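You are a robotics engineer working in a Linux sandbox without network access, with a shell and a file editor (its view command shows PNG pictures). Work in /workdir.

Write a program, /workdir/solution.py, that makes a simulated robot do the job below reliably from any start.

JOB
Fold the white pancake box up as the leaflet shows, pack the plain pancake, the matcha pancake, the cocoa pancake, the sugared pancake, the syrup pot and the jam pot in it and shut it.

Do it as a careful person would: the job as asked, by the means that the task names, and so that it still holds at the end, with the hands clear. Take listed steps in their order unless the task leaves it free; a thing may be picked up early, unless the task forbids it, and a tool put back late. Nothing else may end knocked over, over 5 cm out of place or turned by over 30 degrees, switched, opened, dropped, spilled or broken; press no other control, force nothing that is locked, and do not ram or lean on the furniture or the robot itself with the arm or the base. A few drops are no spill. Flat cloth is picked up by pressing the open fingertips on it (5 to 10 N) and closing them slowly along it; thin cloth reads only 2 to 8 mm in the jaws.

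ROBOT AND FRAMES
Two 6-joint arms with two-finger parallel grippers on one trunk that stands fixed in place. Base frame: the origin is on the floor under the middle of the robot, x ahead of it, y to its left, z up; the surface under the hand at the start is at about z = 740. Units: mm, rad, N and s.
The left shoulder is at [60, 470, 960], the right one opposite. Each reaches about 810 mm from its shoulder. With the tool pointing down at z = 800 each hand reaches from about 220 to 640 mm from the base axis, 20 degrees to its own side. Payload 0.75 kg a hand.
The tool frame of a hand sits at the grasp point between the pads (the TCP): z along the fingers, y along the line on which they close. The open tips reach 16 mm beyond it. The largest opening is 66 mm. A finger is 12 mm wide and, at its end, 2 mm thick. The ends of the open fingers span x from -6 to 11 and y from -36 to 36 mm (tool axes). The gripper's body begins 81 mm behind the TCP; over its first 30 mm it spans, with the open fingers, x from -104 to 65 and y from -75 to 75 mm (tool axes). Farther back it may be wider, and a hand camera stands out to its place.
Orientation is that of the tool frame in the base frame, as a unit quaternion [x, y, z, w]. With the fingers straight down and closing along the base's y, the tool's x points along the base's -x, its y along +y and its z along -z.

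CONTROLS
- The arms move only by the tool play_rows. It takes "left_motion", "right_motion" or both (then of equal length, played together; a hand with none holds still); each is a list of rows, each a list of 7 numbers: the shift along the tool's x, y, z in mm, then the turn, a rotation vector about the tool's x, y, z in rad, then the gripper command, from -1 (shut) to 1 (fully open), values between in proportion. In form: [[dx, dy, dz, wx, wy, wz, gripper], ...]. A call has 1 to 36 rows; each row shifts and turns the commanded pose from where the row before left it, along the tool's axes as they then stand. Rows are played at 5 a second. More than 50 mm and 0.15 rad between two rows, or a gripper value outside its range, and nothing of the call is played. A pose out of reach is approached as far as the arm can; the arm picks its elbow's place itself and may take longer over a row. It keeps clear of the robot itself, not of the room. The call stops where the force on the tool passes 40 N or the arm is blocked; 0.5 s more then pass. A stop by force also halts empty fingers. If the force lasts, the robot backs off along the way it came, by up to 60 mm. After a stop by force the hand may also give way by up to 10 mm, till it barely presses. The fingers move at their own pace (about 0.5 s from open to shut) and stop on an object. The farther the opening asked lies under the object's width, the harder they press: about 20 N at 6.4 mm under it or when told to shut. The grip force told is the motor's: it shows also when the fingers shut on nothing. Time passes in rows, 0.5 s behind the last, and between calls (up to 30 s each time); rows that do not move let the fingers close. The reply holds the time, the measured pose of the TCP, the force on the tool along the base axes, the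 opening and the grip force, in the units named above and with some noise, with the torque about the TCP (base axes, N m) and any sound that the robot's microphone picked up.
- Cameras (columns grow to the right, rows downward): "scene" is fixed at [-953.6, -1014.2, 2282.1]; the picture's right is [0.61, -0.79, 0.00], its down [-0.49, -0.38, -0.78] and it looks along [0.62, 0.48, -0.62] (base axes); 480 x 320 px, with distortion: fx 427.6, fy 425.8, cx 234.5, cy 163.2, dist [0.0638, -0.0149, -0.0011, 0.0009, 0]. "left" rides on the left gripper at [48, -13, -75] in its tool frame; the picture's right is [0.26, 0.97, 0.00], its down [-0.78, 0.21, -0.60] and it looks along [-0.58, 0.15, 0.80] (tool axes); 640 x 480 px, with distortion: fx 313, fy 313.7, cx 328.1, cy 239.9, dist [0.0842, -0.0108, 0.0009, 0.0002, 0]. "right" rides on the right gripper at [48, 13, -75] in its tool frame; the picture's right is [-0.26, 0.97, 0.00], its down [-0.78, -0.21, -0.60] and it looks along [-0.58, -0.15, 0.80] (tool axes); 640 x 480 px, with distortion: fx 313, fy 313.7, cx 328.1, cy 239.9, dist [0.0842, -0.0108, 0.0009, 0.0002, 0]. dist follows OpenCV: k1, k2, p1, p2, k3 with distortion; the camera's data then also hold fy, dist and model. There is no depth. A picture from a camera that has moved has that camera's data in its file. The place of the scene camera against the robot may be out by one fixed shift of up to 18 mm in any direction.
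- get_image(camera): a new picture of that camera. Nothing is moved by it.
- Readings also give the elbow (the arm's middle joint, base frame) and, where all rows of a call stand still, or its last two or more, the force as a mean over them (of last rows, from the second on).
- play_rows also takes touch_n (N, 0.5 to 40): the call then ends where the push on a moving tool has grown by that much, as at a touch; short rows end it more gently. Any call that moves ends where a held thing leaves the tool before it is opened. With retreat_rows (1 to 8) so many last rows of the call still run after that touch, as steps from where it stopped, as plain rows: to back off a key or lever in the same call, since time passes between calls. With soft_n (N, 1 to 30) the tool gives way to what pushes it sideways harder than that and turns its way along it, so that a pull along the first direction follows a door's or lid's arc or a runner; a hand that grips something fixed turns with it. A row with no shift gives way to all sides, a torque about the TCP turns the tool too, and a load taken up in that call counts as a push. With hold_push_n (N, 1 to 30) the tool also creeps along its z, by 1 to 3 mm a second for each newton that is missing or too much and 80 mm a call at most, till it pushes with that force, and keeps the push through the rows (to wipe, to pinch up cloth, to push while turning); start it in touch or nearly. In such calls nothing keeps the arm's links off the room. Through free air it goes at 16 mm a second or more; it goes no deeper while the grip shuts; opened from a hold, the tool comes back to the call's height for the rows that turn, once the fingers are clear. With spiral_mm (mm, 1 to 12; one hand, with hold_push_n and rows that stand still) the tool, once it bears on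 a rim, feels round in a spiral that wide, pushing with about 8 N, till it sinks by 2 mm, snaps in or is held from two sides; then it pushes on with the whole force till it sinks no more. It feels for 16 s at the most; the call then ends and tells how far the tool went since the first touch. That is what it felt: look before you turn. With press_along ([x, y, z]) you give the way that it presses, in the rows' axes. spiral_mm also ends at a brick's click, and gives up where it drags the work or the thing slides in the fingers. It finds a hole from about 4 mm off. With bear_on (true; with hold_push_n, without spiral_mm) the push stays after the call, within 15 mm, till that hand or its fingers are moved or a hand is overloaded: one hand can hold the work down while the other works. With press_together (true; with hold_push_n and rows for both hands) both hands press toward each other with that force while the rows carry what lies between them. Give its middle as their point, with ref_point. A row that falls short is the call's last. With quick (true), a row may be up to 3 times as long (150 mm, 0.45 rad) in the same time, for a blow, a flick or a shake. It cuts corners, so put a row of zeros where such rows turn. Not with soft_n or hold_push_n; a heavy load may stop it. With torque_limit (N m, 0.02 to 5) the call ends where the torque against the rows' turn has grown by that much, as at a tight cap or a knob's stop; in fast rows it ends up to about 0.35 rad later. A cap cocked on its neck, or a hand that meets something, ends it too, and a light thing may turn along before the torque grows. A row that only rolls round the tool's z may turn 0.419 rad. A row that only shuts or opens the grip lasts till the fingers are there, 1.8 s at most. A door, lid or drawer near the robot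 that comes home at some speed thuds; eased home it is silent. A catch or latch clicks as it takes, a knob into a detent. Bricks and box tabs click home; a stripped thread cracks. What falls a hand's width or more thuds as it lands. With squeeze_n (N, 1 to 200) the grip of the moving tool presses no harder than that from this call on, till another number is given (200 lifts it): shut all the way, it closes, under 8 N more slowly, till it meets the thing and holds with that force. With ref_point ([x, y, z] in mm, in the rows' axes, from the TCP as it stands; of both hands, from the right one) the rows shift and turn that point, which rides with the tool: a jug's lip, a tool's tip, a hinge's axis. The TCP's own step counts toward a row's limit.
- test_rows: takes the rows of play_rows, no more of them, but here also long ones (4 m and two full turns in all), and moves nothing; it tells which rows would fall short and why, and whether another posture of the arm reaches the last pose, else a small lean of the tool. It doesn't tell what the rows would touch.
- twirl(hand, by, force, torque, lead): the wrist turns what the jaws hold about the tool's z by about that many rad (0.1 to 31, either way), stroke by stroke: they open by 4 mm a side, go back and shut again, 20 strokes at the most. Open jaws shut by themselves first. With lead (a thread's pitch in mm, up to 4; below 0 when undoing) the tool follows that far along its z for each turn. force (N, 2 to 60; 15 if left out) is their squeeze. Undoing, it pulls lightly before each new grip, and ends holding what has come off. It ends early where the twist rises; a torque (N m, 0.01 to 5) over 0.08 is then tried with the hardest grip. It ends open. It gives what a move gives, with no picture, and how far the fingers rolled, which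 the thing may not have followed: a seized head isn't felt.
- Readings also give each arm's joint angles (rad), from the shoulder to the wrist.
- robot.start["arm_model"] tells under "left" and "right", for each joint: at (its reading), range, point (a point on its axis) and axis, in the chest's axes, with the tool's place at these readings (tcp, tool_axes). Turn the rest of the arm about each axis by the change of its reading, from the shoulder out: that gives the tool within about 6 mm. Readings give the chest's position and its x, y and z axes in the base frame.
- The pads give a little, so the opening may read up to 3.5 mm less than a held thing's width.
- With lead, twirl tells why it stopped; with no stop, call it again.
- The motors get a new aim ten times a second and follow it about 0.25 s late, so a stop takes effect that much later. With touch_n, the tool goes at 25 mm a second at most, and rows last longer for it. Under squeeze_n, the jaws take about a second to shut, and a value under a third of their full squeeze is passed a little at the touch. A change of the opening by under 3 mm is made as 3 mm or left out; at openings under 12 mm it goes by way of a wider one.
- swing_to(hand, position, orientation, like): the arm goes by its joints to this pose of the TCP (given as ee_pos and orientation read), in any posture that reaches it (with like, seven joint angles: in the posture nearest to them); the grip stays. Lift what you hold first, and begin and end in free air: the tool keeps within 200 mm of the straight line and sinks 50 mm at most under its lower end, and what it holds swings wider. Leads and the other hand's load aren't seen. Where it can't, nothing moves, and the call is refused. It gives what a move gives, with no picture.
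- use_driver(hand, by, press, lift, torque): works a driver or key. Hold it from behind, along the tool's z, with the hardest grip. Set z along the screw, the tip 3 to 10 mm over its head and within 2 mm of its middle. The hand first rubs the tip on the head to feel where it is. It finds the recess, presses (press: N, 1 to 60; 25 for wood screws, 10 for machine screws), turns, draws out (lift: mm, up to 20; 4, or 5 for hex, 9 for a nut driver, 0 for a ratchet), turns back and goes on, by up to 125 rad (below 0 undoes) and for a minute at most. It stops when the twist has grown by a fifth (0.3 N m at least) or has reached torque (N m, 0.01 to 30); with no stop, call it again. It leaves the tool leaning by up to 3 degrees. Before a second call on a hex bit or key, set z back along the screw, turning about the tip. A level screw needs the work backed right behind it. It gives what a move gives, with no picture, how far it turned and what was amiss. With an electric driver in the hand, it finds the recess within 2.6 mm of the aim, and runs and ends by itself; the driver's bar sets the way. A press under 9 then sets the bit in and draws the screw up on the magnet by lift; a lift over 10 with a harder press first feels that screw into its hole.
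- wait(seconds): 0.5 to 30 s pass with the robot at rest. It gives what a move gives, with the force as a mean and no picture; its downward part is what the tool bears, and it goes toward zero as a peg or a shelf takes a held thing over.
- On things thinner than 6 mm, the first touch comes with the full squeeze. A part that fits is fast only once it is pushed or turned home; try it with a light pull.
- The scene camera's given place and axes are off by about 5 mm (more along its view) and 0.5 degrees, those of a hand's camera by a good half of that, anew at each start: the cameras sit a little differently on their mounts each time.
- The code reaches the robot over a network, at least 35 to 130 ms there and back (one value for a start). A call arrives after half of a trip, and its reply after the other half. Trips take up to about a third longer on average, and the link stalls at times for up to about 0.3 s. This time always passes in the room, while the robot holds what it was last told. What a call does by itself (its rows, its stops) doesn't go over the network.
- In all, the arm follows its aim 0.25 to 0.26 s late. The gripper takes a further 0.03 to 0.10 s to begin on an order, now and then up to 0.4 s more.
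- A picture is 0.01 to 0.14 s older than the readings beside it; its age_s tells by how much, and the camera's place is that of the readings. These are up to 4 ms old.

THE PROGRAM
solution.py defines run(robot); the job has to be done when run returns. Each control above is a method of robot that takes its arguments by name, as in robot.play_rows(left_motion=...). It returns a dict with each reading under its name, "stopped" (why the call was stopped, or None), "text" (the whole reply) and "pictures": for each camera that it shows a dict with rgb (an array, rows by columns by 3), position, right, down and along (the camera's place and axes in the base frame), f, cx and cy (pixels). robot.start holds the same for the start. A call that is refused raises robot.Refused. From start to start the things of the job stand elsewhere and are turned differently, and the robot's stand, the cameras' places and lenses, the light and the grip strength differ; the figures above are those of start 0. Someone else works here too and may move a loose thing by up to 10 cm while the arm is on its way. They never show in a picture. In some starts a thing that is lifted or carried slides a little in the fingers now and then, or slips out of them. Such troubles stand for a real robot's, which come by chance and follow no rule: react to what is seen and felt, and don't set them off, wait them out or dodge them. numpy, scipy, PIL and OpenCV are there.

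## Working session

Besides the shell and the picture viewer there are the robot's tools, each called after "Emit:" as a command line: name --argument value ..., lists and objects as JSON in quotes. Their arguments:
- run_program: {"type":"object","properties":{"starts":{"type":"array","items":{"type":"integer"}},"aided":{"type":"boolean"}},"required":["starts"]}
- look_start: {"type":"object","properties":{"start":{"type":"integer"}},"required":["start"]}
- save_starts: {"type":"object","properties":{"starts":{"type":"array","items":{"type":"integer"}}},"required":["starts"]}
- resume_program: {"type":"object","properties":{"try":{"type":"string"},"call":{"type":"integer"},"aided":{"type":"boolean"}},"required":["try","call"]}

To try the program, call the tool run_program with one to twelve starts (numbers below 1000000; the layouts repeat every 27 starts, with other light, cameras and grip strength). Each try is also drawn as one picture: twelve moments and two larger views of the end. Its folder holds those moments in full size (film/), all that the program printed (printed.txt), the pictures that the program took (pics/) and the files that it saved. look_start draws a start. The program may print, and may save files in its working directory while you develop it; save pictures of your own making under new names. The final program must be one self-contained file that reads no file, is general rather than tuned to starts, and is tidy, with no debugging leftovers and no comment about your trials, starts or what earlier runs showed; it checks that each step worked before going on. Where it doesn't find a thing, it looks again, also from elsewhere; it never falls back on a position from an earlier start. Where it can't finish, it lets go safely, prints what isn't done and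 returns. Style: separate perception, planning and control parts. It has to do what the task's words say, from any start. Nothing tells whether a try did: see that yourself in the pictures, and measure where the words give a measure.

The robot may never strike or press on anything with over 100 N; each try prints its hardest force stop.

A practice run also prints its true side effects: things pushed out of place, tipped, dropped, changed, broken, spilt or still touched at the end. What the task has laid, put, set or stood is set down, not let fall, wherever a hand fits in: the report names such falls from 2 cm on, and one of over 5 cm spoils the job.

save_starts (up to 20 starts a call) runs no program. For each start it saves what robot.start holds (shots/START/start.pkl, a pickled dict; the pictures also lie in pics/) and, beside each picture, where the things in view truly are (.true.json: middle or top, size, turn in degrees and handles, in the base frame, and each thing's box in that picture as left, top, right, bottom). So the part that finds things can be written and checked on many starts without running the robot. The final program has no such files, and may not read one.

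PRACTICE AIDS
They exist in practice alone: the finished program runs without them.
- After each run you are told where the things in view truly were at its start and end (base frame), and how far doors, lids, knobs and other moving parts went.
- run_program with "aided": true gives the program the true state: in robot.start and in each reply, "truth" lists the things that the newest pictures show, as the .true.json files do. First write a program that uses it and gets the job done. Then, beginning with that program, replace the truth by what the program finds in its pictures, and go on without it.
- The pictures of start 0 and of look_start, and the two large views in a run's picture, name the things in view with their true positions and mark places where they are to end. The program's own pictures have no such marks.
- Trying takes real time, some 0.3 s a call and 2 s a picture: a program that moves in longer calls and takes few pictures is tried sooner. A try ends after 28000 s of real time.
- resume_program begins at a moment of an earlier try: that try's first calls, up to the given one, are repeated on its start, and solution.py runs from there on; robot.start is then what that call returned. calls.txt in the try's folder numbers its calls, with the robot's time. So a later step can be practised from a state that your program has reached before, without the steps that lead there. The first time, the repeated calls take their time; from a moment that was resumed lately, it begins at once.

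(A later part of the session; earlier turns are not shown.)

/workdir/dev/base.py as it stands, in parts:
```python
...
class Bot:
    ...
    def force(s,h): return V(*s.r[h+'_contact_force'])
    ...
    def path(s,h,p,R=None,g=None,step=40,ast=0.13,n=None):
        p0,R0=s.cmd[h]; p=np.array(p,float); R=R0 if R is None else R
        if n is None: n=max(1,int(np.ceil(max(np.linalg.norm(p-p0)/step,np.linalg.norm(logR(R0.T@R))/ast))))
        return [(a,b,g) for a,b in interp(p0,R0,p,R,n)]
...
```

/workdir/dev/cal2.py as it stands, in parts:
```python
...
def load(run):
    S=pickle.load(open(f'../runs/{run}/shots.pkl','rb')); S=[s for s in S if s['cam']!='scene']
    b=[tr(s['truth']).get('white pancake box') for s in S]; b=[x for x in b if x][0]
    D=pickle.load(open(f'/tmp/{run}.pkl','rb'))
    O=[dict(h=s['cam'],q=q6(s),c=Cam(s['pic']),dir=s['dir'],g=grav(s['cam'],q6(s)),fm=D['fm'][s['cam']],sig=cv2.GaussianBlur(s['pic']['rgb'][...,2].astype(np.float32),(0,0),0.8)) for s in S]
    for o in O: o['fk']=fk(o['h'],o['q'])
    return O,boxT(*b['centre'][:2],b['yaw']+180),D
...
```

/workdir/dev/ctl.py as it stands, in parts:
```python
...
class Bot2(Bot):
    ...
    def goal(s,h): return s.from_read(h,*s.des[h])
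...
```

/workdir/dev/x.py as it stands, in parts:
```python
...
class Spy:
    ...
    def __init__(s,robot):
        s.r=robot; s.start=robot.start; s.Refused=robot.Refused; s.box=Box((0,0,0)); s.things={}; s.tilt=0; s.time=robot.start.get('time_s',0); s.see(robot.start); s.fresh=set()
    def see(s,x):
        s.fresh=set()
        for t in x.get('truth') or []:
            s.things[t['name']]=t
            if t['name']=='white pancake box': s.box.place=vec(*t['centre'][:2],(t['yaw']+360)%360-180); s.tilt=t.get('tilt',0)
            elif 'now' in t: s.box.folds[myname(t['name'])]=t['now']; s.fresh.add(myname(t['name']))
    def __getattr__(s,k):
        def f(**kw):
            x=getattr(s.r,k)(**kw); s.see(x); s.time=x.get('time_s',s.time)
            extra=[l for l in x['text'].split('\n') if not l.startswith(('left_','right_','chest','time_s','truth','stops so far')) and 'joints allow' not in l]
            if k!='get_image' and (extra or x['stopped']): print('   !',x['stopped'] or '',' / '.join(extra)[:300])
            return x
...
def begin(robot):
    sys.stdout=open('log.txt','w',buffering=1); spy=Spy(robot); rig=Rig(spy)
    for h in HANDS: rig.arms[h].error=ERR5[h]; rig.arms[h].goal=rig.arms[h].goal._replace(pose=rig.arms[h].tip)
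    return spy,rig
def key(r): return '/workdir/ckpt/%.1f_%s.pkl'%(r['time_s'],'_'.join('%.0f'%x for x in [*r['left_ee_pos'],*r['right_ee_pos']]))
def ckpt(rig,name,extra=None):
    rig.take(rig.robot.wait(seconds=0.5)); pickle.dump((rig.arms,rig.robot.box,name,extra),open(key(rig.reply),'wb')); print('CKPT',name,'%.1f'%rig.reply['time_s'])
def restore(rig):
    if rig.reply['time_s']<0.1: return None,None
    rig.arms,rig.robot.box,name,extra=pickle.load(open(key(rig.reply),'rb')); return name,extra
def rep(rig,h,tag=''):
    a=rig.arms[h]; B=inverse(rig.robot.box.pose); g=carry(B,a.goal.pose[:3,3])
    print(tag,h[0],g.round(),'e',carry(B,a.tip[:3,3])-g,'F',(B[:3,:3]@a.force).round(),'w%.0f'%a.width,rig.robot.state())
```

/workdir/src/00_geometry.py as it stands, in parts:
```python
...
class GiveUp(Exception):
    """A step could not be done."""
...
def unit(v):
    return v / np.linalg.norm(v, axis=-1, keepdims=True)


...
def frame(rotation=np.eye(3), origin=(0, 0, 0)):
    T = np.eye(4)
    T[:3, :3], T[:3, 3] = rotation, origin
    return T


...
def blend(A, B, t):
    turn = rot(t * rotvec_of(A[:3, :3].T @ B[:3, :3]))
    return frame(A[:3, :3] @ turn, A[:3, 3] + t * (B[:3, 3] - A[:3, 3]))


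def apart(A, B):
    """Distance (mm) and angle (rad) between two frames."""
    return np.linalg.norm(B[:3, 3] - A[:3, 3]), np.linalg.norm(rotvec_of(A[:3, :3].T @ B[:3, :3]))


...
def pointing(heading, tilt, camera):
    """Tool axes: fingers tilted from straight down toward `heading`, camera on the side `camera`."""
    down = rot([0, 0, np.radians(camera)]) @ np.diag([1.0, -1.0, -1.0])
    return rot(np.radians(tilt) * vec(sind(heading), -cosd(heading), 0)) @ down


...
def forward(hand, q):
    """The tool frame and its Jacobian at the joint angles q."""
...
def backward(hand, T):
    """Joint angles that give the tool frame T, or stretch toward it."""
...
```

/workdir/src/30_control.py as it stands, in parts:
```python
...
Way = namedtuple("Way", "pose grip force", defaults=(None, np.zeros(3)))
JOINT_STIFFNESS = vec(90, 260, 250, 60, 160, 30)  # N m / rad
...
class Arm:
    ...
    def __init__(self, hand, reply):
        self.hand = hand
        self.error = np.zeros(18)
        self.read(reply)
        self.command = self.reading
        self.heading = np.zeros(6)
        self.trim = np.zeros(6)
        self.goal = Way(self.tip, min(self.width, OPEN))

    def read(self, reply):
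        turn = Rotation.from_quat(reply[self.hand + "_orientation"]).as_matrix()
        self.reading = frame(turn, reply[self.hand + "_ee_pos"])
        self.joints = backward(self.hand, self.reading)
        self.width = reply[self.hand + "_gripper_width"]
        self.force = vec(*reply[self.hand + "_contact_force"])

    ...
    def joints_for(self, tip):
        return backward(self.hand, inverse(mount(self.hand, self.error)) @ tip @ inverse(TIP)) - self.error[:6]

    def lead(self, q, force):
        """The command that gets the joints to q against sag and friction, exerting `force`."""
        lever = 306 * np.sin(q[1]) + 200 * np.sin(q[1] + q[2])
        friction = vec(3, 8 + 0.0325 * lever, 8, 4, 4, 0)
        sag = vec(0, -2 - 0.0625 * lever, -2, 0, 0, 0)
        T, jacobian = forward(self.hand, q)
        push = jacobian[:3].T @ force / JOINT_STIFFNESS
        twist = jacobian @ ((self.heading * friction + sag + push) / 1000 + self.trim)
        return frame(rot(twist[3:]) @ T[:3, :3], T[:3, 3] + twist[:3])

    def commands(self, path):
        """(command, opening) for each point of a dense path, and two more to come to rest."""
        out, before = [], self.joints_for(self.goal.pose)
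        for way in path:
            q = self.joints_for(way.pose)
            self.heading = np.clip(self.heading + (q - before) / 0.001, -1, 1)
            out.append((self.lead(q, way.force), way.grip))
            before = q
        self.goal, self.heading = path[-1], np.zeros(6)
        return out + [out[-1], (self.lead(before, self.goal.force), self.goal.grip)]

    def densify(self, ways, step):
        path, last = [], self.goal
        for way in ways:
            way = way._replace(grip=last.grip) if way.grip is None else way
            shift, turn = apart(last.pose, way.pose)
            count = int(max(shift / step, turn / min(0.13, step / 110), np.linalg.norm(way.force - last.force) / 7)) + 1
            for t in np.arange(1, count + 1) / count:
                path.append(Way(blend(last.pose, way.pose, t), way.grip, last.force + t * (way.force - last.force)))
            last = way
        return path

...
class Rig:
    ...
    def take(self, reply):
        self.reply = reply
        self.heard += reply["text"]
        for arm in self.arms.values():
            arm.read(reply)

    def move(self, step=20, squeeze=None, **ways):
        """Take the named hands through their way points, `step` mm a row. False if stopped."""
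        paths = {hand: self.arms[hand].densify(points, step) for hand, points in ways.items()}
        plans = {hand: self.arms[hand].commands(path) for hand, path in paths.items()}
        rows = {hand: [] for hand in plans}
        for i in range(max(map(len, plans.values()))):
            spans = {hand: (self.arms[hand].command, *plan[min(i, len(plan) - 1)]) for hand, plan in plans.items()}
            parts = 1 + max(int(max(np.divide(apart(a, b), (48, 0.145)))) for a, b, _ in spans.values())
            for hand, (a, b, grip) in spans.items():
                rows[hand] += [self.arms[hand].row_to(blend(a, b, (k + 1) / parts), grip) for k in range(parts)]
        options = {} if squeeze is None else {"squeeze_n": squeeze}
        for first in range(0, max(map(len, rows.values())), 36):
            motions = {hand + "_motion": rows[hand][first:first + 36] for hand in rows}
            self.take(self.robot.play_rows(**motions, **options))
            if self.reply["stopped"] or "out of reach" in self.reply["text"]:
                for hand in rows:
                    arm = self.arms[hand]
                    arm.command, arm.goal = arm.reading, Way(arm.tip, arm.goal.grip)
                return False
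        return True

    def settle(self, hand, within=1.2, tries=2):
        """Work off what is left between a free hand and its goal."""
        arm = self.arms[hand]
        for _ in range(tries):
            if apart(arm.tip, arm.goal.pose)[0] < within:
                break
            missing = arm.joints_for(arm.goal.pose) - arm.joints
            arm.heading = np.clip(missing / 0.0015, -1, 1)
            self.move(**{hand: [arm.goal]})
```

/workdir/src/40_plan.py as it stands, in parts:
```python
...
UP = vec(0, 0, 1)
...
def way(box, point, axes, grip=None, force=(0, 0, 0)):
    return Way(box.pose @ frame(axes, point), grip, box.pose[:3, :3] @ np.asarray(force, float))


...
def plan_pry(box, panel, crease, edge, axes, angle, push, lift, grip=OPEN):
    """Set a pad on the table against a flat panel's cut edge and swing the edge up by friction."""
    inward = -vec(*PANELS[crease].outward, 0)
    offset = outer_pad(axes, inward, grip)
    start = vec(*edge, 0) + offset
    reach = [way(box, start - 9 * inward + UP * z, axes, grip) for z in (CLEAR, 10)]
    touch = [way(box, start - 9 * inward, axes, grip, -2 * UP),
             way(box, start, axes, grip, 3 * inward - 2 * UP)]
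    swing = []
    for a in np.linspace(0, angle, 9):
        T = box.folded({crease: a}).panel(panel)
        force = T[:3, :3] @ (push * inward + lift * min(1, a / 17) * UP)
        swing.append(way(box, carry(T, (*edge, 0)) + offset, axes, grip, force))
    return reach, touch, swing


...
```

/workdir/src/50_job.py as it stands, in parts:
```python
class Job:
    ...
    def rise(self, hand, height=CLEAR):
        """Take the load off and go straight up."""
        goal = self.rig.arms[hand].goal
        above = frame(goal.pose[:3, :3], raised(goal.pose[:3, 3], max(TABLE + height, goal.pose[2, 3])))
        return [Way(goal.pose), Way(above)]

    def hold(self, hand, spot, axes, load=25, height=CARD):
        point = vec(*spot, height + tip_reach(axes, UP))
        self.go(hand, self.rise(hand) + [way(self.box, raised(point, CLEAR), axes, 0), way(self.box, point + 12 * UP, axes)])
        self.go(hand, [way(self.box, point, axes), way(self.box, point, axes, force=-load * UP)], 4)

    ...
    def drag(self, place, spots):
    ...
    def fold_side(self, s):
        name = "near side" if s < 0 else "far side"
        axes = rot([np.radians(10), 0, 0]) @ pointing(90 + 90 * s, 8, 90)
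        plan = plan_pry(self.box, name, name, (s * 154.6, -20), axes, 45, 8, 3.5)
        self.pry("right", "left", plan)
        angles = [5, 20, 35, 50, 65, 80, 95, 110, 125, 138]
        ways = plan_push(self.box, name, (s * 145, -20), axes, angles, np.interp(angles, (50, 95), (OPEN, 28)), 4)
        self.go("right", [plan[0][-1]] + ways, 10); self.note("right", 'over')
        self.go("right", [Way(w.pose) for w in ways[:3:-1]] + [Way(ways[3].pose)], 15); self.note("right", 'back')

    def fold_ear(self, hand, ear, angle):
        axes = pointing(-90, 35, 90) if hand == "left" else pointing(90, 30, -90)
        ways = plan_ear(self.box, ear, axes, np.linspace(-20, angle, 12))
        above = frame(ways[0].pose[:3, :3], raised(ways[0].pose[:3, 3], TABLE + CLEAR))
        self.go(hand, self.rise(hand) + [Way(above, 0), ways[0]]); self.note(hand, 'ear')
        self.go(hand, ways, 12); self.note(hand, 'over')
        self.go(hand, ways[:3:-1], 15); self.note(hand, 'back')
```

```bash
cd /workdir; dev/lg
```

```text
/workdir/runs/025_start5
drag l [-4 54 95] e [3.5 0.1 2.5] F [3 -6 -0] w0 [399 -123 5]
CKPT placed 24.2 call 7
hold l [1 34 6] e [2.6 0.4 0.7] F [5 -10 17] w0 [398 -122 5]
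touch r [-122 -22 5] e [7.1 3.2 8.9] F [1 2 -0] w66 [398 -121 5]
swing r [-108 -22 43] e [15.6 0 9.8] F [2 2 0] w66 [398 -121 5]
off r [-131 -22 43] e [1.6 3.2 7.1] F [0 1 -1] w66 [398 -121 5]
over r [-55 -20 34] e [4.9 1.4 8.7] F [2 1 -1] w28 [397 -121 5]
back r [-97 -21 39] e [3.4 3.3 10.2] F [-0 -2 -1] w28 [397 -121 5]
touch r [122 -21 5] e [-2.9 8.5 4.2] F [7 3 -1] w66 [397 -121 5]
swing r [105 -22 43] e [-12.6 14.1 0.8] F [-1 -1 -2] w66 [399 -120 5]
off r [129 -22 43] e [3.1 4.9 19.3] F [-7 -3 -0] w66 [399 -120 5]
over r [56 -20 34] e [-3.6 4.1 3.5] F [3 2 1] w28 [399 -120 5]
back r [98 -21 39] e [4.2 4.7 15.2] F [-7 -3 0] w28 [399 -120 5]
CKPT sides 70.2 call 22
 ! right hand out of reach, approached as far as the arm can: row 16 (row 16: joint 6 at its end (1 is at the shoulder); short by 3.0 mm and 0.14 rad)
ear r [115 -59 103] e [0 0 0] F [11 3 -1] w0 [399 -120 5]
 ! right hand out of reach, approached as far as the arm can: row 1 (row 1: joint 6 at its end (1 is at the shoulder); short by 4.0 mm and 0.105 rad)
over r [114 -60 104] e [0 0 0] F [11 2 -1] w0 [399 -120 5]
 ! right hand out of reach, approached as far as the arm can: row 1 (row 1: joint 6 at its end (1 is at the shoulder); short by 3.0 mm and 0.122 rad)
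back r [113 -61 103] e [0 0 0] F [9 4 -2] w0 [399 -120 5]
 ! right hand out of reach, approached as far as the arm can: row 3 (row 3: joint 6 at its end (1 is at the shoulder); short by 16.0 mm and 0.105 rad)
ear r [115 -60 121] e [0 0 0] F [11 3 -0] w0 [399 -120 5]
 ! right hand out of reach, approached as far as the arm can: row 1 (row 1: joint 6 at its end (1 is at the shoulder); short by 11.0 mm and 0.035 rad)
over r [111 -63 131] e [0 0 0] F [9 3 -0] w0 [399 -120 5]
 ! right hand out of reach, approached as far as the arm can: row 1 (row 1: joint 6 at its end (1 is at the shoulder); short by 22.0 mm and 0.087 rad)
back r [110 -64 133] e [0 0 0] F [9 3 -0] w0 [399 -120 5]
 ! right hand out of reach, approached as far as the arm can: row 3 (row 3: joint 6 at its end (1 is at the shoulder); short by 12.0 mm and 0.122 rad)
 ! right hand out of reach, approached as far as the arm can: row 1 (row 1: joint 6 at its end (1 is at the shoulder); short by 13.0 mm and 0.017 rad)
hold r [112 -62 161] e [0 0 0] F [8 1 0] w0 [399 -120 5]
CKPT back ears 85.4 call 32
ear l [129 119 -24] e [11.9 -7 30.4] F [1 1 11] w0 [402 -123 4]
 ! left hand out of reach, approached as far as the arm can: row 12 (row 12: joint 2 at its end (1 is at the shoulder); short by 10.0 mm and 0.0 rad)
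over l [139 67 52] e [0 0 0] F [-7 7 2] w0 [399 -120 6]
 ! left hand out of reach, approached as far as the arm can: row 2 (row 2: joint 2 at its end (1 is at the shoulder); short by 9.0 mm and 0.017 rad)
back l [136 62 55] e [0 0 0] F [-0 1 2] w0 [399 -120 6]
 ! left hand out of reach, approached as far as the arm can: row 19 (row 19: the arm would meet the robot's body; short by 11.0 mm and 0.0 rad)
ear l [-133 109 20] e [0 0 0] F [-0 4 4] w0 [399 -120 6]
 ! left hand out of reach, approached as far as the arm can: row 5 (row 5: the arm would meet the robot's body; short by 12.0 mm and 0.017 rad)
over l [-132 104 7] e [0 0 0] F [-0 -2 12] w0 [403 -127 6]
 ! left hand out of reach, approached as far as the arm can: row 10 (row 10: the arm would meet the robot's body; short by 13.0 mm and 0.017 rad)
back l [-136 131 15] e [0 0 0] F [3 -4 -1] w0 [403 -127 6]
CKPT ears 104.8 call 40
```

```bash
cd /workdir; python3 - <<'E'
s=open('src/30_control.py').read()
s=s.replace("""            shift, turn = apart(last.pose, way.pose)
""","""            shift, turn = apart(last.pose, way.pose)
            rolls = [self.joints_for(end.pose)[5] for end in (last, way)]
            if turn > 0.5:
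                turn = max(turn, abs(rolls[1] - rolls[0]))
""").replace("""                path.append(Way(blend(last.pose, way.pose, t), way.grip, last.force + t * (way.force - last.force)))
""","""                pose = blend(last.pose, way.pose, t)
                if turn > 0.5:  # the wrist has to roll the way round that its stops allow
                    fingers = unit(last.pose[:3, 2] + t * (way.pose[:3, 2] - last.pose[:3, 2]))
                    pose[:3, :3] = Rotation.align_vectors([fingers], [pose[:3, 2]])[0].as_matrix() @ pose[:3, :3]
                    pose = pose @ frame(rot([0, 0, rolls[0] + t * (rolls[1] - rolls[0]) - self.joints_for(pose)[5]]))
                path.append(Way(pose, way.grip, last.force + t * (way.force - last.force)))
""").replace("""    def settle(self""","""    def anchor(self, hand):
        \"\"\"In free air: give the arm an absolute command, so that the rows start from a known one.\"\"\"
        arm = self.arms[hand]
        command = arm.lead(arm.joints, np.zeros(3))
        self.take(self.robot.swing_to(hand=hand, position=command[:3, 3].tolist(),
                                      orientation=Rotation.from_matrix(command[:3, :3]).as_quat().tolist(),
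                                      like=self.reply[hand + "_joint angles"]))
        arm.command, arm.goal = command, Way(arm.tip, arm.goal.grip)

    def settle(self""").replace("self.goal, self.heading = path[-1], np.zeros(6)","self.came = self.heading\n        self.goal, self.heading = path[-1], np.zeros(6)")
open('src/30_control.py','w').write(s)
E
cat > solution.py <<'E'
import sys; sys.path.insert(0,'/workdir/dev')
from x import *
def run(robot):
    spy,rig=begin(robot); rng=np.random.default_rng(2); L=[]
    for h in HANDS: rig.anchor(h)
    def rnd(h):
        s=1 if h=='left' else -1
        while True:
            T=frame(pointing(-90*s+rng.uniform(-60,60),rng.uniform(0,45),90*s+rng.uniform(-100,100)),(rng.uniform(280,480),rng.uniform(30,350) if s>0 else rng.uniform(-450,-200),rng.uniform(850,880)))
            q=rig.arms[h].joints_for(T)
            if q[2]>0.45 and q[4]>0.3: return T
    for i in range(22):
        T={h:rnd(h) for h in HANDS}
        if i%2: T['left'][1,3]-=100 if rig.arms['left'].joints_for(frame(origin=(0,-100,0))@T['left'])[2]>0.4 else 0; T['right'][1,3]=min(T['right'][1,3],-300)
        else: T['left'][1,3]=max(T['left'][1,3],200); T['right'][1,3]+=150 if rig.arms['right'].joints_for(frame(origin=(0,150,0))@T['right'])[2]>0.4 else 0
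        for step in (30,10,4,4):
            if not rig.move(step=step,**{h:[Way(T[h])] for h in HANDS}):
                for h in HANDS: rig.anchor(h)
                break
            for h in HANDS:
                a=rig.arms[h]; L.append(dict(h=h,step=step,goal=a.joints_for(a.goal.pose),q=a.joints,c=backward(h,a.command),d=a.came,F=a.force,M=rig.reply[h+'_ft_torque']))
                T[h]=frame(origin=unit(rng.normal(size=3))*20)@T[h]
    pickle.dump(L,open('L.pkl','wb'))
E
```

```text
(no output)
```

Emit:
run_program --starts '[5,13]' --aided true

```text
start 5: the program ran to its end; ended at 245 s after 94 calls; force stops 0; side effects: none; picture: runs/026_start5/film.png
truly, at the start (base frame, mm): white pancake box middle [424.0, -85.0, 741.0], turned -174.0 degrees; plain pancake middle [354.0, 323.0, 756.0], turned 93.0 degrees; white pancake box inside top [424.0, -87.0, 743.0], turned -174.0 degrees; matcha pancake middle [358.0, 237.0, 756.0], turned 173.0 degrees; cocoa pancake middle [444.0, 327.0, 756.0], turned -107.0 degrees; sugared pancake middle [448.0, 242.0, 756.0], turned -27.0 degrees; syrup pot middle [533.0, 332.0, 756.0], turned -87.0 degrees; jam pot middle [538.0, 246.0, 756.0], turned -87.0 degrees; steel tray middle [448.0, 285.0, 746.0], turned -87.0 degrees; white pancake box right front ear middle [286.0, 8.0, 741.0], turned to -0.0 degrees (shut 90.0, open 0.0); white pancake box right side middle [297.0, -99.0, 741.0], turned to 0.0 degrees (shut 90.0, open 0.0); white pancake box front wall middle [413.0, 22.0, 741.0], turned to -0.0 degrees (shut 90.0, open 0.0); white pancake box wall top middle [410.0, 52.0, 741.0], turned to -0.0 degrees (shut 90.0, open 0.0); white pancake box inner wall middle [407.0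, 81.0, 741.0], turned to -0.0 degrees (shut 90.0, open 0.0); white pancake box right back ear middle [308.0, -206.0, 741.0], turned to 0.0 degrees (shut 90.0, open 0.0); white pancake box back wall middle [436.0, -193.0, 741.0], turned to -0.0 degrees (shut 90.0, open 0.0)
truly, at the end (base frame, mm): white pancake box middle [424.0, -85.0, 741.0], turned -174.0 degrees; plain pancake middle [354.0, 323.0, 756.0], turned 93.0 degrees; white pancake box inside top [424.0, -87.0, 743.0], turned -174.0 degrees; matcha pancake middle [358.0, 237.0, 756.0], turned 173.0 degrees; cocoa pancake middle [444.0, 327.0, 756.0], turned -107.0 degrees; sugared pancake middle [448.0, 242.0, 756.0], turned -27.0 degrees; syrup pot middle [533.0, 332.0, 756.0], turned -87.0 degrees; jam pot middle [538.0, 246.0, 756.0], turned -87.0 degrees; white pancake box inner wall middle [407.0, 81.0, 741.0], turned to -0.0 degrees (shut 90.0, open 0.0); white pancake box right lid wing middle [330.0, -311.0, 741.0], turned to 0.0 degrees (shut 90.0, open 0.0); white pancake box wall top middle [410.0, 52.0, 741.0], turned to -0.0 degrees (shut 90.0, open 0.0); white pancake box front wall middle [413.0, 22.0, 741.0], turned to -0.0 degrees (shut 90.0, open 0.0); white pancake box lid flap middle [456.0, -393.0, 741.0], turned to 0.0 degrees (shut 90.0, open 0.0); white pancake box lid middle [446.0, -295.0, 741.0], turned to 0.0 degrees (shut 90.0, open 0.0); white pancake box right back ear middle [308.0, -206.0, 741.0], turned to 0.0 degrees (shut 90.0, open 0.0); white pancake box right front ear middle [286.0, 8.0, 741.0], turned to -0.0 degrees (shut 90.0, open 0.0)
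truly, parts that move: white pancake box right front ear turns from 90 (shut) to 0 (open) degrees: -0 at the start, -0 to -0 on the way, -0 at the end; white pancake box right side turns from 90 (shut) to 0 (open) degrees: 0 at the start, 0 to 0 on the way, 0 at the end; white pancake box front wall turns from 90 (shut) to 0 (open) degrees: -0 at the start, -0 to -0 on the way, -0 at the end; white pancake box wall top turns from 90 (shut) to 0 (open) degrees: -0 at the start, -0 to -0 on the way, -0 at the end; white pancake box inner wall turns from 90 (shut) to 0 (open) degrees: -0 at the start, -0 to -0 on the way, -0 at the end; white pancake box right back ear turns from 90 (shut) to 0 (open) degrees: 0 at the start, 0 to 0 on the way, 0 at the end; white pancake box back wall turns from 90 (shut) to 0 (open) degrees: -0 at the start, -0 to -0 on the way, -0 at the end; white pancake box lid turns from 90 (shut) to 0 (open) degrees: 0 at the start, 0 to 0 on the way, 0 at the end

start 13: the program ran to its end; ended at 222 s after 90 calls; force stops 0; side effects: none; picture: runs/026_start13/film.png
truly, at the start (base frame, mm): white pancake box middle [469.0, -175.0, 741.0], turned 167.0 degrees; plain pancake middle [312.0, 196.0, 756.0], turned 158.0 degrees; white pancake box inside top [469.0, -177.0, 743.0], turned 167.0 degrees; matcha pancake middle [392.0, 164.0, 756.0], turned -122.0 degrees; cocoa pancake middle [346.0, 280.0, 756.0], turned -42.0 degrees; sugared pancake middle [426.0, 247.0, 756.0], turned 38.0 degrees; syrup pot middle [380.0, 363.0, 756.0], turned -22.0 degrees; jam pot middle [459.0, 331.0, 756.0], turned -22.0 degrees; steel tray middle [386.0, 265.0, 746.0], turned -22.0 degrees; white pancake box right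 front ear middle [369.0, -41.0, 741.0], turned to -0.0 degrees (shut 90.0, open 0.0); white pancake box right side middle [344.0, -145.0, 741.0], turned to 0.0 degrees (shut 90.0, open 0.0); white pancake box right back ear middle [320.0, -250.0, 741.0], turned to 0.0 degrees (shut 90.0, open 0.0); white pancake box front wall middle [494.0, -70.0, 741.0], turned to -0.0 degrees (shut 90.0, open 0.0); white pancake box wall top middle [501.0, -40.0, 741.0], turned to -0.0 degrees (shut 90.0, open 0.0); white pancake box inner wall middle [508.0, -12.0, 741.0], turned to -0.0 degrees (shut 90.0, open 0.0); white pancake box back wall middle [444.0, -280.0, 741.0], turned to -0.0 degrees (shut 90.0, open 0.0)
truly, at the end (base frame, mm): white pancake box middle [469.0, -175.0, 741.0], turned 167.0 degrees; plain pancake middle [312.0, 196.0, 756.0], turned 158.0 degrees; white pancake box inside top [469.0, -177.0, 743.0], turned 167.0 degrees; matcha pancake middle [392.0, 164.0, 756.0], turned -122.0 degrees; cocoa pancake middle [346.0, 280.0, 756.0], turned -42.0 degrees; sugared pancake middle [426.0, 247.0, 756.0], turned 38.0 degrees; syrup pot middle [380.0, 363.0, 756.0], turned -22.0 degrees; jam pot middle [459.0, 331.0, 756.0], turned -22.0 degrees; white pancake box right lid wing middle [305.0, -357.0, 741.0], turned to 0.0 degrees (shut 90.0, open 0.0); white pancake box lid middle [420.0, -380.0, 741.0], turned to 0.0 degrees (shut 90.0, open 0.0); steel tray middle [386.0, 265.0, 746.0], turned -22.0 degrees; white pancake box lid flap middle [397.0, -476.0, 741.0], turned to 0.0 degrees (shut 90.0, open 0.0); white pancake box right back ear middle [320.0, -250.0, 741.0], turned to 0.0 degrees (shut 90.0, open 0.0); white pancake box right front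 ear middle [369.0, -41.0, 741.0], turned to -0.0 degrees (shut 90.0, open 0.0); white pancake box back wall middle [444.0, -280.0, 741.0], turned to -0.0 degrees (shut 90.0, open 0.0); white pancake box inner wall middle [508.0, -12.0, 741.0], turned to -0.0 degrees (shut 90.0, open 0.0)
truly, parts that move: white pancake box right front ear turns from 90 (shut) to 0 (open) degrees: -0 at the start, -0 to -0 on the way, -0 at the end; white pancake box right side turns from 90 (shut) to 0 (open) degrees: 0 at the start, 0 to 0 on the way, 0 at the end; white pancake box right back ear turns from 90 (shut) to 0 (open) degrees: 0 at the start, 0 to 0 on the way, 0 at the end; white pancake box front wall turns from 90 (shut) to 0 (open) degrees: -0 at the start, -0 to -0 on the way, -0 at the end; white pancake box wall top turns from 90 (shut) to 0 (open) degrees: -0 at the start, -0 to -0 on the way, -0 at the end; white pancake box inner wall turns from 90 (shut) to 0 (open) degrees: -0 at the start, -0 to -0 on the way, -0 at the end; white pancake box back wall turns from 90 (shut) to 0 (open) degrees: -0 at the start, -0 to -0 on the way, -0 at the end; white pancake box right lid wing turns from 90 (shut) to 0 (open) degrees: 0 at the start, 0 to 0 on the way, 0 at the end
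```

```bash
cd /workdir; dev/lg | head; cat > dev/fr1.py <<'E'
from x import *
np.set_printoptions(precision=2)
for run in sys.argv[1:]:
  L=pickle.load(open(f'../runs/{run}/L.pkl','rb'))
  for h in HANDS:
    l=[x for x in L if x['h']==h]; A=lambda k:np.array([x[k] for x in l]); q,g,c,d,st=A('q'),A('goal'),A('c'),A('d'),A('step')
    e=np.array([forward(h,a)[0][:3,3]-forward(h,b)[0][:3,3] for a,b in zip(q,g)])
    print(run,h,len(l),'mean',e.mean(0),[(s,e[st==s].std(0)) for s in (30,10,4)])
    r=306*np.sin(q[:,1])+200*np.sin(q[:,1]+q[:,2]); Y=(c-q)*1e3; tau=np.array([forward(h,x['q'])[1].T@np.r_[x['F']/1000,x['M']] for x in l])
    for j in range(6):
        z=np.array([forward(h,a)[1][2,j] for a in q]) if j in (3,4) else r
        X=np.c_[np.ones(len(r)),z/100,d[:,j],d[:,j]*abs(z)/100]; ok=st<30; x=np.linalg.lstsq(X[ok],Y[ok,j],rcond=None)[0]
        X2=np.c_[Y[:,j]/1e3,X[:,:2]]; k=np.linalg.lstsq(X2,-tau[:,j],rcond=None)[0]
        print('  j%d'%(j+1),x,'rms %.1f'%np.std((X@x-Y[:,j])[ok]),'K',k,'%.2f'%np.std(X2@k+tau[:,j]))
E
cd dev; python3 fr1.py 026_start5 026_start13 | tr -s ' ' | sed 's/array//g'
```

```text
/workdir/runs/026_start13
 ! right hand out of reach, approached as far as the arm can: row 13 (row 13: joint 6 at its end (1 is at the shoulder); short by 6.0 mm and 0.017 rad)
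 ! right hand out of reach, approached as far as the arm can: row 1 (row 1: joint 6 at its end (1 is at the shoulder); short by 22.0 mm and 0.017 rad)
 ! right hand out of reach, approached as far as the arm can: row 1 (row 1: joint 6 at its end (1 is at the shoulder); short by 12.0 mm and 0.087 rad)
 ! right hand out of reach, approached as far as the arm can: row 12 (row 12: joint 6 at its end (1 is at the shoulder); short by 7.0 mm and 0.052 rad)
026_start5 left 83 mean [-0.57 0.47 -0.49] [(30, ([1.19, 1.45, 1.88])), (10, ([0.81, 0.79, 1.92])), (4, ([0.94, 0.72, 1.29]))]
 j1 [ 0.2 0.05 -1.78 0.33] rms 1.6 K [21.18 -0.55 0.17] 0.32
 j2 [-4.76 -5.5 -0.83 0.71] rms 2.9 K [-15.39 0.07 -0.2 ] 0.40
 j3 [-7.91 1.11 0.44 -0.15] rms 4.4 K [13.22 0.87 -0.28] 0.85
 j4 [ 0.47 3.76 -1.43 0.32] rms 3.6 K [1.16 0.04 0.14] 0.11
 j5 [-1.08 2.85 0.42 -2.05] rms 3.9 K [19.3 0.01 -0.16] 0.47
 j6 [-5.91 2.03 -4.32 1.38] rms 4.6 K [ 1.12 0.03 -0.01] 0.02
026_start5 right 83 mean [-0.16 -1.3 -0.25] [(30, ([1.13, 1.19, 1.92])), (10, ([0.98, 1.21, 0.92])), (4, ([0.98, 0.8 , 0.93]))]
 j1 [ 6.02 -1.19 1.24 -0.33] rms 2.8 K [-6.6 0.25 -0.06] 0.23
 j2 [-5.77 -4.78 0.35 0.5 ] rms 3.6 K [-21.41 -0.47 -0.03] 0.32
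 j3 [-3.54 -0.29 -5.82 1.9 ] rms 4.4 K [57.64 -0.09 0.14] 0.73
 j4 [-1.34 4.98 -0.76 0.11] rms 3.1 K [ 3.5 0.02 -0.02] 0.11
 j5 [-0.64 1.92 0.24 0.56] rms 3.1 K [-9.15 0.07 0.16] 0.39
 j6 [12.42 -2.94 3.61 -0.98] rms 7.7 K [ 0.61 -0.03 0.01] 0.03
026_start13 left 72 mean [-0.87 1.85 -0.16] [(30, ([0.91, 1.03, 1.35])), (10, ([0.93, 0.9 , 0.86])), (4, ([0.98, 1.02, 0.89]))]
 j1 [-3.32 0.35 1.31 -0.29] rms 2.3 K [-17.8 -0.23 0.06] 0.27
 j2 [-1.87 -5.27 0.52 0.3 ] rms 2.9 K [-26.3 -0.11 -0.18] 0.34
 j3 [-5.52 -0.48 1.74 -0.03] rms 3.9 K [72.78 0.67 -0.07] 0.69
 j4 [ 1.31 5.73 -1.28 0.46] rms 2.4 K [0.18 0.04 0.15] 0.11
 j5 [-1.99 2.77 0.45 -2.03] rms 3.0 K [-4.13 0.02 -0.26] 0.35
 j6 [-3.45 0.51 1.14 -0.16] rms 3.5 K [ 1.04 -0. 0. ] 0.03
026_start13 right 72 mean [-1.09 -0.57 0.55] [(30, ([0.61, 1.06, 1.12])), (10, ([1.06, 0.86, 0.97])), (4, ([0.95, 0.68, 0.92]))]
 j1 [-0.98 0.07 -0.06 0.26] rms 2.0 K [11.31 -0. -0. ] 0.22
 j2 [ 2.17 -6.08 -1.09 0.55] rms 3.0 K [-1.78 0.24 -0.17] 0.34
 j3 [-2.93 -1.27 -1.97 0.8 ] rms 3.5 K [99.6 0.78 -0.08] 0.54
 j4 [ 0.34 4.79 0.14 -1.82] rms 2.2 K [ 5.68 -0.03 0.04] 0.10
 j5 [-0.2 2.87 -0.44 1.14] rms 2.8 K [-15.96 -0.02 0.22] 0.34
 j6 [-5.19 0.85 0.24 0.45] rms 3.5 K [ 0.11 0.01 -0. ] 0.02
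```

```bash
cd /workdir; python3 - <<'E'
s=open('src/30_control.py').read()
a=s.index("        friction = vec(3,"); b=s.index("    def commands")
s=s[:a]+'''        T, jacobian = forward(self.hand, q)
        friction = vec(3, 8 + 0.035 * lever, 8, 3.5, 3.5, 0)
        sag = vec(0, -3 - 0.054 * lever, -5, 0.048 * jacobian[2, 3], 0.027 * jacobian[2, 4] - 1, 0)
        push = jacobian[:3].T @ force / JOINT_STIFFNESS
        twist = jacobian @ (self.heading * friction + sag + push) / 1000
        return frame(rot(twist[3:]) @ T[:3, :3], T[:3, 3] + twist[:3] + self.trim)

'''+s[b:]
s=s.replace("self.trim = np.zeros(6)","self.trim = np.zeros(3)")
s=s.replace("""                return False
        return True
""","""                return False
        for arm in map(self.arms.get, rows):
            if arm.goal.pose[2, 3] > TABLE + 90 and not arm.goal.force.any():
                arm.trim += 0.2 * np.clip((arm.goal.pose - arm.tip)[:3, 3], -3, 3)
        return True
""")
open('src/30_control.py','w').write(s)
s=open('dev/x.py').read()
s=s.replace("    if rig.reply['time_s']<0.1: return None,None","    if rig.reply['time_s']<0.1:\n        for h in HANDS: rig.anchor(h)\n        return None,None")
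s=s.replace("' / '.join(extra)[:300])","' / '.join(extra).replace('out of reach, approached as far as the arm can','')[:200])\n            if 'out of reach' in x['text']: s.short+=1\n            if s.short>2: s.short=-99; raise GiveUp('short')").replace("s.tilt=0;","s.tilt=0; s.short=0;")
s+='''
def finish(spy,cams=('left','right','scene')):
    for c in cams: spy.get_image(camera=c)
def stages(robot,body):
    spy,rig=begin(robot); at,_=restore(rig); j=Job(rig,spy.box); j.note=lambda h,t:rep(rig,h,t); j.pic=lambda *c:finish(spy,c)
    names=[f.__name__ for f in body]
    try:
        for f in body[names.index(at)+1 if at in names else 0:]: f(j,rig,spy); ckpt(rig,f.__name__)
    except GiveUp as e: print('GIVEUP',e)
    finish(spy)
'''
open('dev/x.py','w').write(s)
E
cat > solution.py <<'E'
import sys; sys.path.insert(0,'/workdir/dev')
from x import *
def placed(j,rig,spy):
    j.drag((390,-130,0),{'left':(0,60),'right':(0,-200)}); rep(rig,'left','drag')
def sides(j,rig,spy):
    j.hold('left',(0,35),pointing(-85,35,95)); rep(rig,'left','hold')
    j.fold_side(-1); j.fold_side(1)
def backears(j,rig,spy):
    if min(spy.box.folds[n] for n in('near side','far side'))<50: raise GiveUp('side')
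    for e in ('far back ear','near back ear'): j.fold_ear('right',e,145)
def ears(j,rig,spy):
    rig.move(left=j.rise('left')+[way(j.box,(0,120,CLEAR),pointing(-90,35,90))])
    j.hold('right',(0,-15),pointing(90,30,-90)); rep(rig,'right','hold')
    for e in ('far front ear','near front ear'): j.fold_ear('left',e,120)
    j.go('left',j.rise('left'))
def run(robot): stages(robot,[placed,sides,backears,ears])
E
```

```text
(no output)
```

Emit:
run_program --starts '[5]' --aided true

```text
start 5: the program ran to its end; ended at 75 s after 28 calls; force stops 0; side effects: pancake box is still touched; picture: runs/027_start5/film.png
truly, at the start (base frame, mm): white pancake box middle [424.0, -85.0, 741.0], turned -174.0 degrees; plain pancake middle [354.0, 323.0, 756.0], turned 93.0 degrees; white pancake box inside top [424.0, -87.0, 743.0], turned -174.0 degrees; matcha pancake middle [358.0, 237.0, 756.0], turned 173.0 degrees; cocoa pancake middle [444.0, 327.0, 756.0], turned -107.0 degrees; sugared pancake middle [448.0, 242.0, 756.0], turned -27.0 degrees; syrup pot middle [533.0, 332.0, 756.0], turned -87.0 degrees; jam pot middle [538.0, 246.0, 756.0], turned -87.0 degrees; steel tray middle [448.0, 285.0, 746.0], turned -87.0 degrees; white pancake box right front ear middle [286.0, 8.0, 741.0], turned to -0.0 degrees (shut 90.0, open 0.0); white pancake box right side middle [297.0, -99.0, 741.0], turned to 0.0 degrees (shut 90.0, open 0.0); white pancake box front wall middle [413.0, 22.0, 741.0], turned to -0.0 degrees (shut 90.0, open 0.0); white pancake box wall top middle [410.0, 52.0, 741.0], turned to -0.0 degrees (shut 90.0, open 0.0); white pancake box inner wall middle [407.0, 81.0, 741.0], turned to -0.0 degrees (shut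 90.0, open 0.0); white pancake box right back ear middle [308.0, -206.0, 741.0], turned to 0.0 degrees (shut 90.0, open 0.0); white pancake box back wall middle [436.0, -193.0, 741.0], turned to -0.0 degrees (shut 90.0, open 0.0)
truly, at the end (base frame, mm): white pancake box middle [396.0, -123.0, 741.0], turned -178.0 degrees; plain pancake middle [354.0, 323.0, 756.0], turned 93.0 degrees; white pancake box inside top [396.0, -125.0, 743.0], turned -178.0 degrees; matcha pancake middle [358.0, 237.0, 756.0], turned 173.0 degrees; cocoa pancake middle [444.0, 327.0, 756.0], turned -107.0 degrees; sugared pancake middle [448.0, 242.0, 756.0], turned -27.0 degrees; syrup pot middle [533.0, 332.0, 756.0], turned -87.0 degrees; jam pot middle [538.0, 246.0, 756.0], turned -87.0 degrees; white pancake box left side middle [524.0, -119.0, 741.0], turned to 0.0 degrees (shut 90.0, open 0.0); white pancake box front wall middle [393.0, -15.0, 742.0], turned to 0.1 degrees (shut 90.0, open 0.0); white pancake box wall top middle [392.0, 15.0, 742.0], turned to -0.0 degrees (shut 90.0, open 0.0); white pancake box left back ear middle [528.0, -226.0, 742.0], turned to 0.0 degrees (shut 90.0, open 0.0); white pancake box right side middle [286.0, -127.0, 767.0], turned to 70.6 degrees (shut 90.0, open 0.0); white pancake box inner wall middle [391.0, 44.0, 742.0], turned to -0.0 degrees (shut 90.0, open 0.0); white pancake box right front ear middle [282.0, -19.0, 766.0], turned to -1.0 degrees (shut 90.0, open 0.0); white pancake box back wall middle [400.0, -231.0, 742.0], turned to 0.0 degrees (shut 90.0, open 0.0)
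truly, parts that move: white pancake box right front ear turns from 90 (shut) to 0 (open) degrees: -0 at the start, -3.6 to -0 on the way, -1 at the end; white pancake box right side turns from 90 (shut) to 0 (open) degrees: 0 at the start, 0 to 136.4 on the way, 70.6 at the end; white pancake box front wall turns from 90 (shut) to 0 (open) degrees: -0 at the start, -0 to 0.1 on the way, 0.1 at the end; white pancake box wall top turns from 90 (shut) to 0 (open) degrees: -0 at the start, -0 to -0 on the way, -0 at the end; white pancake box inner wall turns from 90 (shut) to 0 (open) degrees: -0 at the start, -0 to -0 on the way, -0 at the end; white pancake box right back ear turns from 90 (shut) to 0 (open) degrees: 0 at the start, -3.6 to 0 on the way, -1 at the end; white pancake box back wall turns from 90 (shut) to 0 (open) degrees: -0 at the start, -0 to -0 on the way, 0 at the end; white pancake box left front ear turns from 90 (shut) to 0 (open) degrees: -0 at the start, -0 to -0 on the way, 0 at the end
```

```bash
cd /workdir; dev/lg
```

```text
/workdir/runs/027_start5
drag l [-3 56 95] e [0.5 0.9 -6.1] F [3 -6 -0] w0 [395 -126 2]
CKPT placed 26.5 call 9
hold l [-1 35 6] e [-0.1 -1 0.9] F [7 -11 21] w0 [396 -126 2]
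touch r [-121 -21 5] e [0.8 -0.9 -0.6] F [-2 1 -1] w66 [395 -126 2]
swing r [-107 -21 43] e [2.2 -1.5 -0.2] F [-10 1 2] w66 [396 -126 2] ns 46
off r [-131 -22 43] e [0.4 -0.3 -1.8] F [1 0 -2] w66 [396 -125 2] ns 20
over r [-57 -19 34] e [0.2 0.2 0.4] F [-3 -0 3] w28 [396 -125 3] ns 136 nfe -4 nbe -4
back r [-98 -19 39] e [-1.2 0.8 0.4] F [-1 0 -0] w28 [396 -125 3] ns 76 nfe -1 nbe -1
touch r [122 -21 5] e [-0.3 0.4 1.3] F [-3 -3 0] w66 [396 -125 3] ns 71 nfe -1
swing r [108 -21 43] e [-15.5 9.9 -8.7] F [-3 -2 -2] w66 [396 -123 2] ns 71 nfe -1
off r [131 -21 43] e [1.6 2.5 7.4] F [-9 -4 -0] w66 [396 -123 2] ns 71 nfe -1
over r [56 -20 34] e [-7.2 0.5 -6.6] F [5 2 -0] w28 [396 -123 2] ns 71 nfe -1
back r [98 -21 39] e [0.5 -0.8 0.2] F [-1 -1 -0] w28 [396 -123 2] ns 71 nfe -1
CKPT sides 74.7 call 25
GIVEUP side
```

```bash
cd /workdir; python3 - <<'E'
s=open('src/40_plan.py').read()
s=s.replace("""    touch = [way(box, start - 9 * inward, axes, grip, -2 * UP),
             way(box, start, axes, grip, 3 * inward - 2 * UP)]""","""    touch = [way(box, start - 9 * inward - 1.5 * UP, axes, grip, -3 * UP),
             way(box, start - 1.5 * UP, axes, grip, 4 * inward - 3 * UP),
             way(box, start - 1.5 * UP, axes, grip, push * inward - 3 * UP)]""")
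open('src/40_plan.py','w').write(s)
s=open('src/50_job.py').read()
s=s.replace("axes = rot([np.radians(10), 0, 0]) @ pointing(90 + 90 * s, 8, 90)","axes = rot([np.radians(10), 0, 0]) @ pointing(90 + 90 * s, 8, 90 - 6 * s)")
open('src/50_job.py','w').write(s)
E
```

```text
(no output)
```

Emit:
resume_program --try "027_start5" --call 9 --aided true

```text
start 5: the program crashed; ended at 27 s after 0 calls; force stops 0; side effects: none; picture: runs/028_start5/film.png
truly, at the start (base frame, mm): white pancake box middle [424.0, -85.0, 741.0], turned -174.0 degrees; plain pancake middle [354.0, 323.0, 756.0], turned 93.0 degrees; white pancake box inside top [424.0, -87.0, 743.0], turned -174.0 degrees; matcha pancake middle [358.0, 237.0, 756.0], turned 173.0 degrees; cocoa pancake middle [444.0, 327.0, 756.0], turned -107.0 degrees; sugared pancake middle [448.0, 242.0, 756.0], turned -27.0 degrees; syrup pot middle [533.0, 332.0, 756.0], turned -87.0 degrees; jam pot middle [538.0, 246.0, 756.0], turned -87.0 degrees; steel tray middle [448.0, 285.0, 746.0], turned -87.0 degrees; white pancake box right front ear middle [286.0, 8.0, 741.0], turned to -0.0 degrees (shut 90.0, open 0.0); white pancake box right side middle [297.0, -99.0, 741.0], turned to 0.0 degrees (shut 90.0, open 0.0); white pancake box front wall middle [413.0, 22.0, 741.0], turned to -0.0 degrees (shut 90.0, open 0.0); white pancake box wall top middle [410.0, 52.0, 741.0], turned to -0.0 degrees (shut 90.0, open 0.0); white pancake box inner wall middle [407.0, 81.0, 741.0], turned to -0.0 degrees (shut 90.0, open 0.0); white pancake box right back ear middle [308.0, -206.0, 741.0], turned to 0.0 degrees (shut 90.0, open 0.0); white pancake box back wall middle [436.0, -193.0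, 741.0], turned to -0.0 degrees (shut 90.0, open 0.0)
truly, at the end (base frame, mm): white pancake box middle [395.0, -126.0, 742.0], turned -178.0 degrees; plain pancake middle [354.0, 323.0, 756.0], turned 93.0 degrees; matcha pancake middle [358.0, 237.0, 756.0], turned 173.0 degrees; cocoa pancake middle [444.0, 327.0, 756.0], turned -107.0 degrees; sugared pancake middle [448.0, 242.0, 756.0], turned -27.0 degrees; syrup pot middle [533.0, 332.0, 756.0], turned -87.0 degrees; jam pot middle [538.0, 246.0, 756.0], turned -87.0 degrees; white pancake box lid middle [404.0, -337.0, 741.0], turned to 0.0 degrees (shut 90.0, open 0.0); white pancake box front wall middle [391.0, -17.0, 742.0], turned to 0.0 degrees (shut 90.0, open 0.0); white pancake box wall top middle [390.0, 12.0, 742.0], turned to -0.0 degrees (shut 90.0, open 0.0); white pancake box back wall middle [399.0, -234.0, 742.0], turned to -0.0 degrees (shut 90.0, open 0.0); white pancake box inner wall middle [389.0, 42.0, 742.0], turned to -0.0 degrees (shut 90.0, open 0.0); white pancake box right lid wing middle [286.0, -345.0, 742.0], turned to 0.1 degrees (shut 90.0, open 0.0); white pancake box lid flap middle [407.0, -435.0, 742.0], turned to 0.0 degrees (shut 90.0, open 0.0); white pancake box right front ear middle [263.0, -23.0, 742.0], turned to 0.0 degrees (shut 90.0, open 0.0); white pancake box left lid wing middle [521.0, -336.0, 742.0], turned to 0.0 degrees (shut 90.0, open 0.0)
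truly, parts that move: white pancake box right front ear turns from 90 (shut) to 0 (open) degrees: -0 at the start, -0 to -0 on the way, 0 at the end; white pancake box right side turns from 90 (shut) to 0 (open) degrees: 0 at the start, 0 to 0 on the way, 0 at the end; white pancake box front wall turns from 90 (shut) to 0 (open) degrees: -0 at the start, -0 to -0 on the way, 0 at the end; white pancake box wall top turns from 90 (shut) to 0 (open) degrees: -0 at the start, -0 to -0 on the way, -0 at the end; white pancake box inner wall turns from 90 (shut) to 0 (open) degrees: -0 at the start, -0 to -0 on the way, -0 at the end; white pancake box right back ear turns from 90 (shut) to 0 (open) degrees: 0 at the start, 0 to 0 on the way, 0 at the end; white pancake box back wall turns from 90 (shut) to 0 (open) degrees: -0 at the start, -0 to -0 on the way, -0 at the end; white pancake box left front ear turns from 90 (shut) to 0 (open) degrees: -0 at the start, -0 to -0 on the way, 0 at the end
Traceback (most recent call last):
  File "solution.py", line 16, in run
    def run(robot): stages(robot,[placed,sides,backears,ears])
                    ~~~~~~^^^^^^^^^^^^^^^^^^^^^^^^^^^^^^^^^^^^
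  File "/workdir/dev/x.py", line 50, in stages
    spy,rig=begin(robot); at,_=restore(rig); j=Job(rig,spy.box); j.note=lambda h,t:rep(rig,h,t); j.pic=lambda *c:finish(spy,c)
                               ~~~~~~~^^^^^
  File "/workdir/dev/x.py", line 42, in restore
    rig.arms,rig.robot.box,name,extra=pickle.load(open(key(rig.reply),'rb')); return name,extra
                                                  ~~~~^^^^^^^^^^^^^^^^^^^^^
FileNotFoundError: [Errno 2] No such file or directory: '/workdir/ckpt/26.5_390_-63_847_390_-330_852.pkl'
```

```bash
cd /workdir; dev/lg
```

```text
/workdir/runs/028_start5
  File "/workdir/dev/x.py", line 42, in restore
    rig.arms,rig.robot.box,name,extra=pickle.load(open(key(rig.reply),'rb')); return name,extra
                                                  ~~~~^^^^^^^^^^^^^^^^^^^^^
FileNotFoundError: [Errno 2] No such file or directory: '/workdir/ckpt/26.5_390_-63_847_390_-330_852.pkl'ls: cannot access 'pics/*.png': No such file or directory
```

```bash
cd /workdir; ls ckpt; python3 - <<'E'
s=open('dev/x.py').read()
s=s.replace("    rig.arms,rig.robot.box,name,extra=pickle.load(open(key(rig.reply),'rb'))","""    num=lambda f:np.array(os.path.basename(f)[:-4].split('_'),float)*[10,1,1,1,1,1,1]
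    f=min(sorted(glob.glob('/workdir/ckpt/*.pkl'),key=os.path.getmtime)[::-1],key=lambda f:np.linalg.norm(num(f)-num(key(rig.reply))))
    rig.arms,rig.robot.box,name,extra=pickle.load(open(f,'rb')); rig.robot.see(rig.reply)""")
open('dev/x.py','w').write(s)
E
```

```text
104.8_255_-6_860_516_-184_922.pkl
24.2_393_-63_856_390_-327_858.pkl
26.5_390_-63_847_390_-330_853.pkl
70.2_399_-79_764_505_-137_812.pkl
74.7_394_-82_765_497_-150_797.pkl
85.4_392_6_856_515_-183_918.pkl
```

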